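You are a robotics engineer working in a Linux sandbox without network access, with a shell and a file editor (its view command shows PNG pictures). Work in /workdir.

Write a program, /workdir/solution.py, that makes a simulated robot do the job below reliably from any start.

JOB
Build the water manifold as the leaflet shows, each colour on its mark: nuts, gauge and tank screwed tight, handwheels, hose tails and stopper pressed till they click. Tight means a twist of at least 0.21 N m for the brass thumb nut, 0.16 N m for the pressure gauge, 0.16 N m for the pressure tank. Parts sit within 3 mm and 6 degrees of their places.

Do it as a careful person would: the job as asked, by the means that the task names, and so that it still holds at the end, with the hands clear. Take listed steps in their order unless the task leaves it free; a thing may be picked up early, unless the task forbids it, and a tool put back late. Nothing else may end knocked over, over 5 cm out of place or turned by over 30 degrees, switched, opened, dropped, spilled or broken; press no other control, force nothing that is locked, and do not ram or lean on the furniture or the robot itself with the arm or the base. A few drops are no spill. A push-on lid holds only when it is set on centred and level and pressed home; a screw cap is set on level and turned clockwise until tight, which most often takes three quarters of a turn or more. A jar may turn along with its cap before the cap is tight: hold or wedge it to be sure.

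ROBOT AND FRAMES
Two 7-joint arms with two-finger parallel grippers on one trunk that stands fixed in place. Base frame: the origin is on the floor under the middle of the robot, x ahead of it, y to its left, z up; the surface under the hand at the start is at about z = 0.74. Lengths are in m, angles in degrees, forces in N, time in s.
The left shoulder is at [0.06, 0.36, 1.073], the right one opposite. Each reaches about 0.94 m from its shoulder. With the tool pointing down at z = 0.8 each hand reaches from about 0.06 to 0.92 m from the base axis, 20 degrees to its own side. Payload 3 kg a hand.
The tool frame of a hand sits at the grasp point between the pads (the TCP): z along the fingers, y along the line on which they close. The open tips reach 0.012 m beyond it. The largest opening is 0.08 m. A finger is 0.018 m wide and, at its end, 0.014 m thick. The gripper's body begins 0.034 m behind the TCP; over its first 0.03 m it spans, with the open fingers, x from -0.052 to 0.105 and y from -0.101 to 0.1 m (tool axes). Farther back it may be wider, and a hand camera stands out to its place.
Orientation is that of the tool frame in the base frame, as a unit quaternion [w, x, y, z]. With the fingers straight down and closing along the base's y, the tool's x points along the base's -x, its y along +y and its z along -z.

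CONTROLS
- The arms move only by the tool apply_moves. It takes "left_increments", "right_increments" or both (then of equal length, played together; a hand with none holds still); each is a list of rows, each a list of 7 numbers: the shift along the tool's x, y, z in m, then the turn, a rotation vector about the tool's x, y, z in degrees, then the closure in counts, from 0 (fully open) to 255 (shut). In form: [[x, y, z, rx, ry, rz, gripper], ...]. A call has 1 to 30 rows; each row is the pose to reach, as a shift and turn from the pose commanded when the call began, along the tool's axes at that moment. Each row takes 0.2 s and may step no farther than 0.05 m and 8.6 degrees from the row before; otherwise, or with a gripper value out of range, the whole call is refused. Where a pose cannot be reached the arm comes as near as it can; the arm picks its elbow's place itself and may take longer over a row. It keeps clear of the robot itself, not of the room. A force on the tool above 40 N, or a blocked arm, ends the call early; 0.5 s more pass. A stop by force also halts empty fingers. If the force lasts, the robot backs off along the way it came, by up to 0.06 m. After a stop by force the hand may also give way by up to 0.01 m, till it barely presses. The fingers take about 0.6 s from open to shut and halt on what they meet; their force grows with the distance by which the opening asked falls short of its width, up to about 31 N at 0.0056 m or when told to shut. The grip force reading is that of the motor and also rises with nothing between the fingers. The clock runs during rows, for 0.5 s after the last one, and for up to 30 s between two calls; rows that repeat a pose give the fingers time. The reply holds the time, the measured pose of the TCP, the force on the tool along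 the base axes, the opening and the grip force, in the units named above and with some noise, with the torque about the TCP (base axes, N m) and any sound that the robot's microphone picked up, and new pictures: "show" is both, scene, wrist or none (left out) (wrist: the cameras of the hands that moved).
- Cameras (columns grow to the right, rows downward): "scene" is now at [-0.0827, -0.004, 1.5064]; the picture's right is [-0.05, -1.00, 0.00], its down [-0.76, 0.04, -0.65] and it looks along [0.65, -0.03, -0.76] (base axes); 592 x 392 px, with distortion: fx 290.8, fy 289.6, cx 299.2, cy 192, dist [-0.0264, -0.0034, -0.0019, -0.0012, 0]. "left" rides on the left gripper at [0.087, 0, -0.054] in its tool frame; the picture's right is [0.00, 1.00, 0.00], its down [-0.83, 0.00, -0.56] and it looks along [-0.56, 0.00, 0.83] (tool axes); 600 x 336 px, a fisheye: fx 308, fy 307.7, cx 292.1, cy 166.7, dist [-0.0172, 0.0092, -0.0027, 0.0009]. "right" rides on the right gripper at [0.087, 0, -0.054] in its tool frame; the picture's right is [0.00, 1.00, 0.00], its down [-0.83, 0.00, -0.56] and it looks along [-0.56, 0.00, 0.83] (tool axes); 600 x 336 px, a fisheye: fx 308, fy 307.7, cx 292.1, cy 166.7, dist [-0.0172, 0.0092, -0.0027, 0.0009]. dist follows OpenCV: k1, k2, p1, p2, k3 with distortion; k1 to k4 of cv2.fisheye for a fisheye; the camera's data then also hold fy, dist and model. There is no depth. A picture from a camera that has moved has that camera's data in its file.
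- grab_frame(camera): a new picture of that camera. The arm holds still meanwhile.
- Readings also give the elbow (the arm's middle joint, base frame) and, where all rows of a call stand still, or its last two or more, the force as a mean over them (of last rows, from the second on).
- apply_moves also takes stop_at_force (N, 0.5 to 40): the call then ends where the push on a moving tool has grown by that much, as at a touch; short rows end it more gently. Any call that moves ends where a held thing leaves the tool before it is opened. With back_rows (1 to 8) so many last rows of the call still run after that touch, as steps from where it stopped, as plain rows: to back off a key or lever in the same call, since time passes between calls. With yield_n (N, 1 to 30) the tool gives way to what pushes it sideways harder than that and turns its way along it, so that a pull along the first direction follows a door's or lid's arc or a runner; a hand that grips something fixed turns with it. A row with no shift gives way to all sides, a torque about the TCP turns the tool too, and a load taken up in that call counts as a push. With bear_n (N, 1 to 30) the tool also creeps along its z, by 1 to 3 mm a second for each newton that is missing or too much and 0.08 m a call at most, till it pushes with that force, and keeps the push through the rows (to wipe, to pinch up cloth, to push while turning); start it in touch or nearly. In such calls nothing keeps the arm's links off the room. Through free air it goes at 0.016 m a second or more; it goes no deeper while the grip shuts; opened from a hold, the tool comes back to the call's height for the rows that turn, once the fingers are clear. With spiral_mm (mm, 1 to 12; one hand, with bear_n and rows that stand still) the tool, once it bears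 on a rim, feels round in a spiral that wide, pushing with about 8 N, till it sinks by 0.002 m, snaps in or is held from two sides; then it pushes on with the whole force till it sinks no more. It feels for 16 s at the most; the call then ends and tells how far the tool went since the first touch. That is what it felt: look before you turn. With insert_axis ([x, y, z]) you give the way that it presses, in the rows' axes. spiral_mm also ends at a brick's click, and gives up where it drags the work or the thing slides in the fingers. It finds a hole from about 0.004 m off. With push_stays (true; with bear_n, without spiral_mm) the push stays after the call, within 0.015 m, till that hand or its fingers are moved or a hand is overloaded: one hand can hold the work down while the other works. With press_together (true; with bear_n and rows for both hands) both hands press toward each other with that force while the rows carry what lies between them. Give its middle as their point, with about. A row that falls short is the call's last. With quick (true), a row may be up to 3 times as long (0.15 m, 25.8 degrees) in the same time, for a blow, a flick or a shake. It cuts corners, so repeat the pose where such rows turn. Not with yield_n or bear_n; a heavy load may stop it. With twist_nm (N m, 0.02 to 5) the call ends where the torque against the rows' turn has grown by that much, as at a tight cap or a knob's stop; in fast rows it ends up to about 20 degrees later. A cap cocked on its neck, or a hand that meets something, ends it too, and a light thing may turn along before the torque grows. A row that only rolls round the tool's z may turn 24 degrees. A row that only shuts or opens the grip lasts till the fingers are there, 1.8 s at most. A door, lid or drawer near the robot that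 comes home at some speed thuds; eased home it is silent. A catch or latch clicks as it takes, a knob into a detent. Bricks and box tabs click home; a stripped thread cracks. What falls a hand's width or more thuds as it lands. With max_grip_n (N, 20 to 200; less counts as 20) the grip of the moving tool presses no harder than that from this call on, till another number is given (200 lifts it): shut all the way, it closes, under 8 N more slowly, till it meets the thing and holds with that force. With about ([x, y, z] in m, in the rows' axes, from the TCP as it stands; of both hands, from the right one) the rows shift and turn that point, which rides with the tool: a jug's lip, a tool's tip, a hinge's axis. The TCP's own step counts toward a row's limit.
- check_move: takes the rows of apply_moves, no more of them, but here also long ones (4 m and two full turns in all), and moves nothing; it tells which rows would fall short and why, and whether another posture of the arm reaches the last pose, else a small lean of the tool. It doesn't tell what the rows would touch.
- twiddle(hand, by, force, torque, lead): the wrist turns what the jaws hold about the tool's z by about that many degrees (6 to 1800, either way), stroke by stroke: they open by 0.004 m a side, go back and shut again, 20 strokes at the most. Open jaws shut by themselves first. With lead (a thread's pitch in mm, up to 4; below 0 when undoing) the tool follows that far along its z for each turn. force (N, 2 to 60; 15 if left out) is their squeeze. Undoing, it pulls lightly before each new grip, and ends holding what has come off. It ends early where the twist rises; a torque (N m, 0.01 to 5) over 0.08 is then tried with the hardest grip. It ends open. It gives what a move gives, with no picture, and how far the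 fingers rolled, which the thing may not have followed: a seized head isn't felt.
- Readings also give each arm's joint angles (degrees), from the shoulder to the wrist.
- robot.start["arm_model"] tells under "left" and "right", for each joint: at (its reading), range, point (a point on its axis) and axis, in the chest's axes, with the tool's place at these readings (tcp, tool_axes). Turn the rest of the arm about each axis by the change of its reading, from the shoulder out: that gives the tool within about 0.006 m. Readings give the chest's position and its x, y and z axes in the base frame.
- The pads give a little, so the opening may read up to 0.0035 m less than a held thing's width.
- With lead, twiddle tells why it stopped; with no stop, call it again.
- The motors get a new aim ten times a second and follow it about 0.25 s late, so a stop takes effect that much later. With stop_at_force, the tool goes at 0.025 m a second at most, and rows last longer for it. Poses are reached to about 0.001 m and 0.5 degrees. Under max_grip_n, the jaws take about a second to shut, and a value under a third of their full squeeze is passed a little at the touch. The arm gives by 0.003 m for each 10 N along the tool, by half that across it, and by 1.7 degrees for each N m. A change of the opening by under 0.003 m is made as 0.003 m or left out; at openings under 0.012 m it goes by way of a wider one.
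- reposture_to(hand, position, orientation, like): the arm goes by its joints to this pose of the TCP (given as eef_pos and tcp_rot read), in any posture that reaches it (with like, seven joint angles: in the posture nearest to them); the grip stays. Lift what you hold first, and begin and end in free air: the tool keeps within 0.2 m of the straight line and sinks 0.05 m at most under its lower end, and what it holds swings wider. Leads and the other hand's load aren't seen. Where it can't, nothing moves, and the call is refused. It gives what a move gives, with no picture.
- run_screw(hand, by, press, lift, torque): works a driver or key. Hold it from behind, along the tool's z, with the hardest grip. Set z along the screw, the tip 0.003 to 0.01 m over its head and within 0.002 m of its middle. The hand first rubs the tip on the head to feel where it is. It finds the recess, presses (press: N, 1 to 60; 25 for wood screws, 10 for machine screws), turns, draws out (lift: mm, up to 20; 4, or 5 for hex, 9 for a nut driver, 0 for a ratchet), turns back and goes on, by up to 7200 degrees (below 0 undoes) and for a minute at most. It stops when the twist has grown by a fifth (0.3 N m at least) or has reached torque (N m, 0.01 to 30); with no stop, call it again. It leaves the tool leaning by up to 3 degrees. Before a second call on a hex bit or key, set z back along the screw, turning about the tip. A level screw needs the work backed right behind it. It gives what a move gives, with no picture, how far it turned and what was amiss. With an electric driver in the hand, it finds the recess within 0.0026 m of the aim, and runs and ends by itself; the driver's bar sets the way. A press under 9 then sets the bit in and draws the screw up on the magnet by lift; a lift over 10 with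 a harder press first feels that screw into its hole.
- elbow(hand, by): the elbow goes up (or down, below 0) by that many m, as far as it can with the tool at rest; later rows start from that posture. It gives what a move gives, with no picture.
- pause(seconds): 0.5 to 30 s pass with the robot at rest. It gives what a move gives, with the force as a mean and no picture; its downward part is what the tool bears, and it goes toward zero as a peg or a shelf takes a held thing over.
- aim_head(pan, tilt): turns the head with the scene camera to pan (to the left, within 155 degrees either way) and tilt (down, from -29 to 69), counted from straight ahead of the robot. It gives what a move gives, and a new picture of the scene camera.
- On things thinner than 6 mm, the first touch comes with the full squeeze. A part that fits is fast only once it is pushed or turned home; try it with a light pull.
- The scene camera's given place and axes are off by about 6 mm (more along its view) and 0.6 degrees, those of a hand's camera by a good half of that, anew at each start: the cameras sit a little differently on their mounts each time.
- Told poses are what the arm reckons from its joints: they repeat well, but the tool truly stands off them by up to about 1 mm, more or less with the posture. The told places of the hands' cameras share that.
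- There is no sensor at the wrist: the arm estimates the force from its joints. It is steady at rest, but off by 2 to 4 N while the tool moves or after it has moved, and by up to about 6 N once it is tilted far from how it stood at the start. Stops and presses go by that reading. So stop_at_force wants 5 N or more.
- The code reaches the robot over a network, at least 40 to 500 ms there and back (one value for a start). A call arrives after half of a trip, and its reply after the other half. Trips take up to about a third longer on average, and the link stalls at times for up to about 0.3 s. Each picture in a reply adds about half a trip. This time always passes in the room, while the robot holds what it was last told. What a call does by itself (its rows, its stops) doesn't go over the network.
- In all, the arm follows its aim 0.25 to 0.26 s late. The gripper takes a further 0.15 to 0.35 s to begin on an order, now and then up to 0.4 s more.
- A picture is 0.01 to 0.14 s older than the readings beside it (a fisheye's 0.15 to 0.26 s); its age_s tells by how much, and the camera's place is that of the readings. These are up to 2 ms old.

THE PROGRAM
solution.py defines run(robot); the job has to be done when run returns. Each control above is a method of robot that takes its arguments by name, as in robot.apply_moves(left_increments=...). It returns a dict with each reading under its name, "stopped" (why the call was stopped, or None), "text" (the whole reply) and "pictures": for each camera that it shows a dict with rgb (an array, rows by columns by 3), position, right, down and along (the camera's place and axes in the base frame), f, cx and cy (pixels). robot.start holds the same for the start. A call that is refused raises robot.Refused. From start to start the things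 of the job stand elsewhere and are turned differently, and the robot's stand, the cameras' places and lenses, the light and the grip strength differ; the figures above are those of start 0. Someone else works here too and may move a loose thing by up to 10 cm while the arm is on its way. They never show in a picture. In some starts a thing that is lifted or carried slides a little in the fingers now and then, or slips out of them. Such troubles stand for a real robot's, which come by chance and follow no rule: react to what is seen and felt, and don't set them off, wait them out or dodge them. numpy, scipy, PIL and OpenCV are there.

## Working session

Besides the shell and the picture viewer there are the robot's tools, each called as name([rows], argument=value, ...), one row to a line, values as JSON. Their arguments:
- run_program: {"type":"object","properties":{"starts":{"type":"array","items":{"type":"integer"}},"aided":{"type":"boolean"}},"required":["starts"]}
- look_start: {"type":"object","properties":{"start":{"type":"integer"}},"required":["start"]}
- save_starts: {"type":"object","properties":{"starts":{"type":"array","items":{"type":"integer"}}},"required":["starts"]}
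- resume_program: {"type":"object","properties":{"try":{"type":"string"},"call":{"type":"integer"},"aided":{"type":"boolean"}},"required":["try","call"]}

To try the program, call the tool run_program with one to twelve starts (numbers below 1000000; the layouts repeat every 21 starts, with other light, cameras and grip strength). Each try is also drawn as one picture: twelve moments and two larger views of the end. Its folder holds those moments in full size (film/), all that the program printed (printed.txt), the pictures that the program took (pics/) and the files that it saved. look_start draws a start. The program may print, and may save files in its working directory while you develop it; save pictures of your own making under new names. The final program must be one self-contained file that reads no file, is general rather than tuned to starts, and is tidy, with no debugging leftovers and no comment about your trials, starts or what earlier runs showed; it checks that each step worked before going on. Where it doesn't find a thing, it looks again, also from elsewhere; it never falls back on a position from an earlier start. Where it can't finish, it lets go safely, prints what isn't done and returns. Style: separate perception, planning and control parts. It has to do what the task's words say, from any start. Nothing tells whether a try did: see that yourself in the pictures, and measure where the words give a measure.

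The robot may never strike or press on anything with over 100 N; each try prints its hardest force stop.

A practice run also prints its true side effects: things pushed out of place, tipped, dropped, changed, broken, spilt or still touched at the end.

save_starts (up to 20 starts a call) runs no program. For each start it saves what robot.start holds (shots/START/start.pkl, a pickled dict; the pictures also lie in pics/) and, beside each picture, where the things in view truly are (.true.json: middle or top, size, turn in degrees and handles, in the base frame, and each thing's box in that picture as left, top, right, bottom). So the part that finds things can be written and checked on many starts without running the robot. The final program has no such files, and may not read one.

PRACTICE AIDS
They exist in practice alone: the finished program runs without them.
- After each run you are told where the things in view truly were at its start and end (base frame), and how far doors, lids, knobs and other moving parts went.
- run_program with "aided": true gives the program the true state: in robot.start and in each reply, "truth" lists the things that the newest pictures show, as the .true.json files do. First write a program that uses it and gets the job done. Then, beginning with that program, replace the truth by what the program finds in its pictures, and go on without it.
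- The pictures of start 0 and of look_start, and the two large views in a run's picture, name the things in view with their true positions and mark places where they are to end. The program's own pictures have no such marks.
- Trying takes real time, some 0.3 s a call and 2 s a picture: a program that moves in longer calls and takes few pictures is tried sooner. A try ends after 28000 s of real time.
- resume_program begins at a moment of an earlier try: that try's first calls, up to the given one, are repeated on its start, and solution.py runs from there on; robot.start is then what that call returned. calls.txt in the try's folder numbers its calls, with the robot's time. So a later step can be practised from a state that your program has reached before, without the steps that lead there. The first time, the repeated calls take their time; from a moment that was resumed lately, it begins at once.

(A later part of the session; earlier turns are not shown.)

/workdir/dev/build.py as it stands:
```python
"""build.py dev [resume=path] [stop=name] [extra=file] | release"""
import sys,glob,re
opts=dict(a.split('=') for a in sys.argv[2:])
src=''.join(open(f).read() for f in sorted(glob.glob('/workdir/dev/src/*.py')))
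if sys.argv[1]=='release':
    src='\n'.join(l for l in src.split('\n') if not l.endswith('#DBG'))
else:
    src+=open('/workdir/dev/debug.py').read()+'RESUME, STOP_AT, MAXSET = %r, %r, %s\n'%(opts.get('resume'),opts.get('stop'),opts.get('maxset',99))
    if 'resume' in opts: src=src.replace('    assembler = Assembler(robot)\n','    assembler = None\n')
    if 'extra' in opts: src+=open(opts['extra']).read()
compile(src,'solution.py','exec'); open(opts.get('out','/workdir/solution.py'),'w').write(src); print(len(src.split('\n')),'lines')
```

```bash
cd /workdir; sed -n '331,$p' dev/src/60_control.py; cat dev/debug.py
```

```text
        leaflet = board and find_leaflet(views, board)
        if not leaflet:
            return False
        self.scene = Scene(block, board, leaflet, self.scene.filled if self.scene else [], self.turned, self.hands)
        self.planner = Planner(self.scene, self.hands)
        find_parts(self.scene, views)
        keep_survey(self, views)  #DBG
        return True

    def look_round(self, spot):
        return [view for aim in self.planner.lookouts(spot) for view in self.views_from(aim.hand, [aim.tool])]

    def search(self, spot):
        """Looks round a spot from two sides and brings the scene up to date."""
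        if views := self.look_round(spot):
            if not follow_block(self.scene, views) and norm((spot - self.scene.block.p)[:2]) < 0.2:
                return self.survey()
            forget_moved(self.scene, views)
            find_parts(self.scene, views)
            keep_survey(self, views)  #DBG

    def look_again(self, bodies):
        """Finds these loose parts anew, from close by."""
        for body in bodies:
            if body in self.scene.loose and self.planner.lookouts(body.centre):
                self.scene.loose.remove(body)
                self.search(body.centre)

    # ---- Handling

    def fetch(self, kind):
        aim = self.planner.fetch(kind)
        if aim is None:
            self.look_again([body for body in self.scene.loose if body.kind is kind])
            aim = self.planner.fetch(kind)
        if aim is None:
            nudge = next(filter(None, (self.planner.nudge(body) for body in self.scene.loose if body.kind is kind)), None)
            return self.push(*nudge) if nudge else self.survey()
        hand, wanted = aim.hand, aim.body.kind is kind
        hand.opening = aim.opening
        view = self.hover(aim, aim.tool.backed(HOVER))
        body = confirm(aim.body, view, self.scene)
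        self.scene.loose.remove(aim.body)
        if body is None:
            self.unconfirmed.append(aim.body.centre)
            if (norm(self.unconfirmed - aim.body.centre) < 2 * MM).sum() < 3:
                raise Setback(hand, f"the {aim.body.kind.name} does not show where it was", aim.body.centre)
            body = aim.body   # other views keep showing it just there, so the fingers will tell
        self.scene.loose.append(body)
        if moved := forget_moved(self.scene, [view]):
            self.aim = None
            raise Setback(hand, f"the {moved[0].kind.name} has moved", moved[0].centre)
        if aim := self.planner.grip(body, wanted=wanted):
            self.pick_up(aim)

    def push(self, start, end):
        hand, start.hand.opening = start.hand, 0
        self.hover(start, start.tool.backed(HOVER))
        if hand.feel(start.tool, 9, 5 * MM):
            raise Setback(hand, "the hand met something", start.tool.p)
        self.scene.loose.remove(start.body)
        hand.feel(end.tool, 8, 4 * MM)
        clear = hand.tool.shifted(5 * MM * unit(start.tool.p - end.tool.p))
        hand.follow([clear] + line(clear, clear.backed(HOVER), 20 * MM))
        self.search(end.body.centre)

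    def pick_up(self, aim):
        self.aim, hand = aim, aim.hand
        say("pick", describe(aim))  #DBG
        hand.opening = aim.opening
        hand.go(self.travel(hand, aim.tool.backed(HOVER), then=[aim.tool]) + [aim.tool.backed(0.045)] * 2)
        self.reach_in(aim)
        self.scene.loose.remove(aim.body)
        hand.go(line(hand.tool, hand.tool.shifted(0.03 * UP), 8 * MM))

    @staticmethod
    def reach_in(aim):
        hand = aim.hand
        touched = hand.feel(aim.tool, 8, 5 * MM)
        if not hand.tool.is_near(aim.tool, 4 * MM if touched else 6 * MM, 3):
            raise Setback(hand, "the hand met something", aim.tool.p)
        if not touched:
            hand.settle(aim.tool)
        hand.take(aim)

    def hand_over(self, give, take):
        giver, taker = give.hand, take.hand
        views = [self.hover(give, give.tool)]
        self.aim, taker.opening = take, take.opening
        views.append(taker.look(self.travel(taker, take.tool.backed(HOVER), alone=False, then=[take.tool])))
        keep(self, views[-1], take)  #DBG
        giver.load = see_load(giver.load, views, self.scene)
        take = replace(take, tool=giver.held.pose @ take.load.pose.inverse())
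        taker.go(line(taker.tool, take.tool.backed(0.05)) + [take.tool.backed(0.05)])
        self.reach_in(take)
        giver.let_go(give.opening, HOVER)

    def set_down(self, hand):
        aim = self.planner.resting_place(hand, hand.load)
        if aim is None:
            raise Unfinished(f"there is no free place for the {hand.load.kind.name}")
        hand.load = see_load(hand.load, [self.hover(aim, aim.tool.shifted(0.03 * UP))], self.scene)
        goal = aim.body.pose @ hand.load.pose.inverse()
        hand.go(line(hand.tool, goal.shifted(0.012 * UP)))
        hand.feel(goal.shifted(-8 * MM * UP), 5, 1.5 * MM)
        self.scene.loose.append(hand.held)
        hand.let_go(aim.opening, 0.05)

    def seat(self, aim, slot):
        hand, kind = aim.hand, slot.kind
        view = self.hover(aim, over_slot(aim.tool, kind))
        self.clicks_before, self.turned[slot] = self.link.clicks, 0
        for attempt in range(3):
            self.line_up(hand, slot, view)
            for force in (7, 13):
                if not self.has_entered(hand, slot):
                    hand.feel(self.holding(hand, slot, kind.entered - 6 * MM), force, 2 * MM)
            if not self.has_entered(hand, slot):
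                keep(self, hand.look(), aim)  #DBG
                if misjudged := self.height_of(hand, slot) > kind.touch + 1.2 * MM:
                    line_of_sight = hand.camera.p - hand.load.pose.apply(kind.middle)   # which a view leaves least sure
                    self.learn_from_touch(hand, slot, line_of_sight, 4 * MM)
                if attempt or not misjudged:
                    hand.feel_for_hole()
            if self.has_entered(hand, slot):
                if kind.is_tippy:
                    self.start_thread(hand, slot)
                self.scene.filled.append(slot)
                return hand.let_go(aim.opening, 0.035)
            rise = max(kind.touch + 12 * MM - self.height_of(hand, slot), 5 * MM)
            view = hand.look(line(hand.tool, hand.tool.shifted(rise * UP), 8 * MM))
            keep(self, view, aim)  #DBG
        raise Setback(hand, f"the {kind.name} did not go in")

    def line_up(self, hand, slot, view):
        """Brings the held part just over its slot, by where the view shows the two."""
        for _ in range(3):
            hand.load = see_load(hand.load, [view], self.scene)
            if not follow_block(self.scene, [view], [hand.held]):
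                raise Setback(hand, "the block does not show where it was", self.scene.block.p)
            goal = self.holding(hand, slot, slot.kind.touch + 4 * MM)
            if hand.tool.is_near(goal.shifted((hand.tool.p[2] - goal.p[2]) * UP), 3 * MM, 0.3 if slot.kind is PLATE else 3):
                break
            view = hand.look(line(hand.tool, goal.shifted(4 * MM * UP)))
            keep(self, view, self.aim)  #DBG
        if slot.kind.is_tippy:
            self.stand_beside(hand, slot)
        elif hand.feel(goal, 9, 5 * MM):
            self.learn_from_touch(hand, slot, UP @ hand.tool.R, 20 * MM)
            raise Setback(hand, f"the {slot.kind.name} hangs lower than it seemed to")
        hand.settle(self.holding(hand, slot, slot.kind.touch + 4 * MM))

    def stand_beside(self, hand, slot):
        """Stands the held part next to its shallow hole for a moment, to feel its height and see where its foot is."""
        aside = beside(slot, self.scene.block)
        hand.go(line(hand.tool, self.holding(hand, slot, self.height_of(hand, slot)).shifted(aside)))
        if hand.feel(self.holding(hand, slot, -20 * MM).shifted(aside), 7, 2 * MM):
            self.learn_from_touch(hand, slot, UP @ hand.tool.R, 20 * MM)
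            view = hand.look()
            keep(self, view, self.aim)  #DBG
            follow_block(self.scene, [view], [hand.held])
            hand.load = see_foot(hand.load, view, self.scene)
        clear = hand.tool.shifted(5 * MM * UP)
        hand.go([clear] * 2 + line(clear, self.holding(hand, slot, 5 * MM), 10 * MM))

    def learn_from_touch(self, hand, slot, direction, limit):
        """Shifts the load along a direction in the tool frame, so that it touches where the hand has felt it do."""
        excess = np.clip(self.height_of(hand, slot) - slot.kind.touch, -limit, limit)
        say("touch excess %.1f" % (excess / MM))  #DBG
        shift = -excess * direction / max(UP @ hand.tool.R @ direction, 0.7 * norm(direction))
        hand.load = replace(hand.load, pose=hand.load.pose.shifted(shift))

    def holding(self, hand, slot, height):
        """The pose of the hand that holds its part upright over the slot, with the foot at this height."""
        place, part = slot.pose(self.scene.block, height), hand.held.pose
        if slot.kind is PLATE:
            axes = place.R @ turn(UP, 180 * (part.x @ place.x < 0))
        else:
            axes = swing(part.z, UP) @ part.R
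        return Pose(place.p, axes) @ hand.load.pose.inverse()

    def height_of(self, hand, slot):
        return hand.held.pose.p[2] - self.scene.block.p[2]

    def has_entered(self, hand, slot):
        kind = slot.kind
        say("height %.1f entered %.1f off" % (self.height_of(hand, slot) / MM, kind.entered / MM), (hand.held.pose.p - slot.pose(self.scene.block, 0).p)[:2] / MM)  #DBG
        return self.height_of(hand, slot) < kind.lodged

    def start_thread(self, hand, slot):
        """Screws the held part in by a first stroke, and tries with a light pull whether the thread has caught."""
        start, axis = hand.tool, hand.held.pose.p
        stroke = [start.turned(turn(-UP, angle), axis).shifted(-slot.kind.pitch * angle / 360 * UP)
                  for angle in np.linspace(0, FIRST_STROKE, int(FIRST_STROKE / ROW_TURN) + 2)]
        hand.follow([pose.shifted(-1.5 * MM * UP) for pose in stroke[:-1]] + stroke[-1:], twist_nm=TWIST_GUARD)
        self.turned[slot] = FIRST_STROKE
        rest = hand.tool
        hand.feel(rest.shifted(5 * MM * UP), 6, MM)
        say("pull rise %.1f" % ((hand.tool.p[2] - rest.p[2]) / MM), "sank %.1f" % ((start.p[2] - rest.p[2]) / MM))  #DBG
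        if hand.tool.p[2] > rest.p[2] + 3 * MM:
            raise Setback(hand, f"the thread of the {slot.kind.name} did not catch")
        hand.go([rest])

    # ---- Making fast

    def finish(self, slot):
        """Presses or screws home a part that is in its slot; tells whether it then sits as it should."""
        kind = slot.kind
        height, width, _ = kind.grips[0] if kind.turns else (0, 0, 0)
        tcp, opening = (height + 2) * MM, opening_for(width * MM, 10 * MM)
        if not kind.turns:
            tcp, opening = kind.length + FINGER_REACH, 0
        aim = self.planner.over(slot, kind.seated + tcp, opening)
        if aim is None:
            raise Unfinished(f"no hand gets at the {slot}")
        aim.hand.opening = opening
        proud = self.inspect(slot, self.hover(aim, aim.tool.backed(0.05)))
        if kind.turns:
            tight = self.screw(aim.hand, slot, tcp, opening)
            return self.inspect(slot, aim.hand.look(line(aim.hand.tool, aim.hand.tool.backed(0.05)))) < SEAT_TOLERANCE and tight
        if kind.clicks:
            return self.press(aim.hand, slot, tcp, (34, 38))
        return proud < SEAT_TOLERANCE or self.press(aim.hand, slot, tcp, (14,))

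    def inspect(self, slot, view):
        """How far the part stands proud of its seat; a part that does not show there is looked for from elsewhere."""
        follow_block(self.scene, [view])
        share, proud = see_slot(slot, [view], self.scene)
        keep(self, view, self.aim)  #DBG
        if share > 0.3:
            return proud
        spot = slot.pose(self.scene.block, 0).p
        views = self.look_round(spot)
        if views and follow_block(self.scene, views) and see_slot(slot, views, self.scene)[0] < 0.3:
            self.scene.filled.remove(slot)
        raise Setback(self.aim.hand, f"the {slot.kind.name} does not show in its place", spot)

    def press(self, hand, slot, tcp, forces):
        """Presses with the shut fingertips until the part clicks; tells whether it did or else feels seated."""
        seat = Pose(slot.pose(self.scene.block, slot.kind.seated + tcp).p, hand.tool.R)
        hand.go(line(hand.tool, seat.backed(slot.kind.lodged - slot.kind.seated + 0.01)))
        if not hand.feel(seat.backed(-10 * MM), 6, 2 * MM) and hand.tool.p[2] < seat.p[2] - 6 * MM:
            self.scene.filled.remove(slot)
            self.turned.pop(slot)
            raise Setback(hand, f"the fingers found no {slot.kind.name} in its place", seat.p)
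        say("press from %.1f" % ((hand.tool.p[2] - seat.p[2]) / MM))  #DBG
        for force in forces:
            if self.link.clicks == self.clicks_before or not slot.kind.clicks:
                hand.feel(seat.backed(-0.016), force, MM)
                say("press to %.1f" % ((hand.tool.p[2] - seat.p[2]) / MM), self.link.clicks - self.clicks_before)  #DBG
        proud = hand.tool.p[2] - seat.p[2]
        hand.go(line(hand.tool, seat.backed(0.025)))
        return self.link.clicks > self.clicks_before or proud < (0.5 * MM if slot.kind.clicks else SEAT_TOLERANCE)

    def screw(self, hand, slot, tcp, opening):
        """Runs the part down its thread in long strokes, then tightens it; tells whether it took the torque."""
        kind, stalls = slot.kind, 0
        while True:
            to_go = 360 * kind.turns - 60 - self.turned[slot]
            hand.roll(hand.chain.roll_range(hand.joints)[0], opening)
            height = max(kind.entered - kind.pitch * self.turned[slot] / 360, kind.seated)
            goal = Pose(slot.pose(self.scene.block, height + tcp).p, tool_axes(spin_of(hand.tool.R))) @ hand.calibration.fingers
            if not hand.tool.is_near(goal, 5 * MM, 5):
                hand.go(line(hand.tool, goal.backed(0.03)))
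                if hand.feel(goal, 9, 5 * MM):
                    raise Setback(hand, f"the fingers met the {kind.name}")
            hand.settle(goal)
            if to_go < 30 or stalls > 2:
                break
            stroke = min(to_go, hand.chain.roll_range(hand.joints)[1])
            rolled = hand.roll(stroke, 0, twist_nm=TWIST_GUARD, max_grip_n=20)
            self.turned[slot] += rolled
            stalls += rolled != stroke
        margins = (0.06,) * (4 + int(max(to_go, 0) / 180)) + (0.04, 0.02)
        return any(hand.tighten(kind.torque + margin, kind.pitch) for margin in margins)

    # ---- Leaving

    def leave(self):
        """Puts down what is still held and takes both hands clear of the work."""
        for hand in self.hands:
            for action in (self.set_down, self.park) if hand.load else (self.park,):
                try:
                    action(hand)
                except (Setback, Unfinished) as trouble:
                    print(f"The {hand.side} hand could not get clear: {trouble}.")


def run(robot):
    assembler = Assembler(robot)
    assembler = resume(assembler, robot)  #DBG
    try:
        assembler.build()
    except (Unfinished, Setback, robot.Refused) as trouble:
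        print(f"Stopped: {trouble}.")
    assembler.leave()
    left = [str(slot) for slot in SLOTS if slot not in assembler.done]
    print("Not done: " + "; ".join(left) + "." if left else "The manifold is built.")

# ---- development only
import pickle, time, io, os, traceback
T0 = time.time()
NOW = [0.0, 0]
np.set_printoptions(precision=2, suppress=True, linewidth=220)
def say(*a):
    with open('log.txt', 'a') as f: print('%4d %5.0f' % (NOW[1], NOW[0]), *a, file=f)
SKIP = ('hardest press', 'left_', 'right_', 'time_s', 'chest', 'head pan', 'left joints allow', 'right joints allow', 'stops so far', '{', 'stopped', 'truth')
TRUTH = [None]
def log_call(control, a, r):
    NOW[0] = r['time_s']; NOW[1] += 1
    if r.get('truth'): TRUTH[0] = r['truth']
    k = a.get('hand') or ('left' if 'left_increments' in a else 'right')
    ex = [l[:160] for l in r['text'].split('\n') if l and not l.startswith(SKIP)]
    opts = {x: y for x, y in a.items() if 'incr' not in x and x not in ('show', 'hand', 'insert_axis')}
    R = Rotation.from_quat(np.roll(r[k + '_tcp_rot'], -1)).as_matrix()
    with open('calls.log', 'a') as f:
        print(NOW[1], r['time_s'], round(time.time() - T0), k[0], control, len(a.get(k + '_increments', [])), opts, r[k + '_eef_pos'], 'spin %.1f tilt %.1f' % (spin_of(R), angle_between(R[:, 2], -UP)), 'gap', r[k + '_finger_gap'], 'F', r[k + '_wrist_force'], 'T', r[k + '_wrist_torque'], 'q', r[k + '_joint angles'], 'elb', r[k + '_elbow'], (r['stopped'] or '')[:140], ex, file=f)
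    if ex or (r['stopped'] and 'as much as was asked' not in r['stopped']): say('   >', control, opts, (r['stopped'] or '')[:140], ex)
def log_check(rows, r):
    NOW[1] += 1
    if any('fall short' in k for k in r): say('   check:', r['text'][:400].replace('\n', ' | '))
def describe(a):
    return '%s %s (%.3f %.3f %.3f) spin %.0f tilt %.0f open %.0f cost %.0f' % (a.hand.side[0].upper(), a.body.kind.name + ' t%.0f y%.0f' % (a.body.tilt, heading(a.body.pose.z)) if a.body else '', *a.tool.p, spin_of(a.tool.R), slant_of(a.tool), a.opening * 1000, a.cost)
def _table():
    t = {'c:' + k: v for k, v in globals().items() if isinstance(v, type) and v.__module__ == Pose.__module__}
    t.update({'k:' + k.name: k for k in ROUND_PARTS + [PLATE, MARKS, BLOCK, FOOT]}); t.update({'s:%d' % i: s for i, s in enumerate(SLOTS)}); return t
class _P(pickle.Pickler):
    def persistent_id(s, o):
        if hasattr(o, 'apply_moves') and not isinstance(o, type): return 'robot'
        return s.ids.get(id(o))
    def reducer_override(s, o):
        if isinstance(o, (View, Body)):
            return (object.__new__, (type(o),), {k: v for k, v in o.__dict__.items() if k not in ('odds', 'shades', 'open', 'skin')})
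        return NotImplemented
def dumps(o, f):
    p = _P(f, 4); p.ids = {id(v): k for k, v in _table().items()}; p.dump(o)
def loads(f, robot=None):
    u = type('U', (pickle.Unpickler,), {'persistent_load': lambda s, i: robot if i == 'robot' else _table()[i]})(f); return u.load()
def _lean(scene):
    s = Scene(scene.block, scene.board, scene.leaflet, list(scene.filled)); s.loose = [Body(b.kind, b.pose) for b in scene.loose]; return s
def keep(job, view, aim):
    with open('views.pkl', 'ab') as f:
        dumps(dict(call=NOW[1], where=traceback.extract_stack(limit=3)[0].name + '/' + traceback.extract_stack(limit=2)[0].name, view=view, scene=_lean(job.scene), loads={h.side: h.load for h in job.hands}, tools={h.side: h.tool for h in job.hands}, tool=aim and aim.tool, body=aim and aim.body, truth=TRUTH[0]), f)
def keep_survey(job, views):
    say('scene:', ' | '.join('%s %s t%.0f y%.0f' % (b.kind.name, (b.centre * 1000).round().astype(int), b.tilt, heading(b.pose.z)) for b in job.scene.loose), 'MISSING', [k.name for k in job.scene.missing()])
    with open('views.pkl', 'ab') as f: dumps(dict(call=NOW[1], where='survey', views=views, scene=_lean(job.scene), truth=TRUTH[0]), f)
def checkpoint(job, slot):
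    say('=====', slot, 'real %.0f' % (time.time() - T0))
    reading = job.link.reading; job.link.reading = None
    with open('ckpt_%d.pkl' % NOW[1], 'wb') as f: dumps((job, NOW[1]), f)
    job.link.reading = reading
    if STOP_AT and STOP_AT in slot.kind.name: raise Unfinished('stop')
def resume(job, robot):
    if not RESUME: return job
    with open(RESUME, 'rb') as f: job, NOW[1] = loads(f, robot)
    job.link.reading = robot.start; job.build = lambda: [(checkpoint(job, s), job.install(s)) for s in SLOTS if s not in job.done]
    return job
SETBACKS = [0]
def count_setback(setback):
    say('SETBACK', setback); SETBACKS[0] += 1
    if SETBACKS[0] > MAXSET: raise Unfinished('too many setbacks (dev)')
```

```bash
cd /workdir; python3 dev/build.py release out=/tmp/rel.py; awk '{l=length($0); if (l>120) a++; if (l>125) d++; if (l>130) b++; if (l>140) c++} END {print a,d,b,c}' /tmp/rel.py; python3 -m pyflakes /tmp/rel.py 2>&1 | head; python3 -m pycodestyle --version; python3 -m black --version; awk 'length($0)>120 {print NR": "length($0)}' /tmp/rel.py | tr '\n' ' '
```

```text
2314 lines
76 45 24 6
python3.13: No module named pyflakes
152: 121 155: 121 318: 125 325: 122 332: 125 339: 123 416: 123 418: 125 486: 124 490: 128 509: 124 565: 136 568: 129 594: 129 619: 126 663: 130 676: 122 687: 133 694: 128 747: 131 770: 121 788: 122 854: 126 877: 121 884: 125 919: 127 946: 123 955: 134 1003: 127 1019: 135 1025: 128 1042: 124 1044: 134 1047: 126 1052: 122 1103: 121 1119: 125 1134: 133 1155: 122 1169: 136 1170: 136 1263: 140 1312: 133 1326: 126 1365: 126 1387: 127 1396: 143 1401: 125 1424: 126 1472: 122 1473: 128 1474: 125 1510: 132 1516: 130 1540: 128 1565: 121 1567: 125 1589: 145 1638: 141 1657: 141 1660: 121 1672: 129 1676: 136 1680: 133 1698: 148 1705: 137 1708: 131 1788: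 139 1795: 132 1828: 141 2007: 124 2012: 125 2065: 122 2166: 124 2239: 128 2278: 128 
python3.13: No module named pycodestyle
python3.13: No module named black
```

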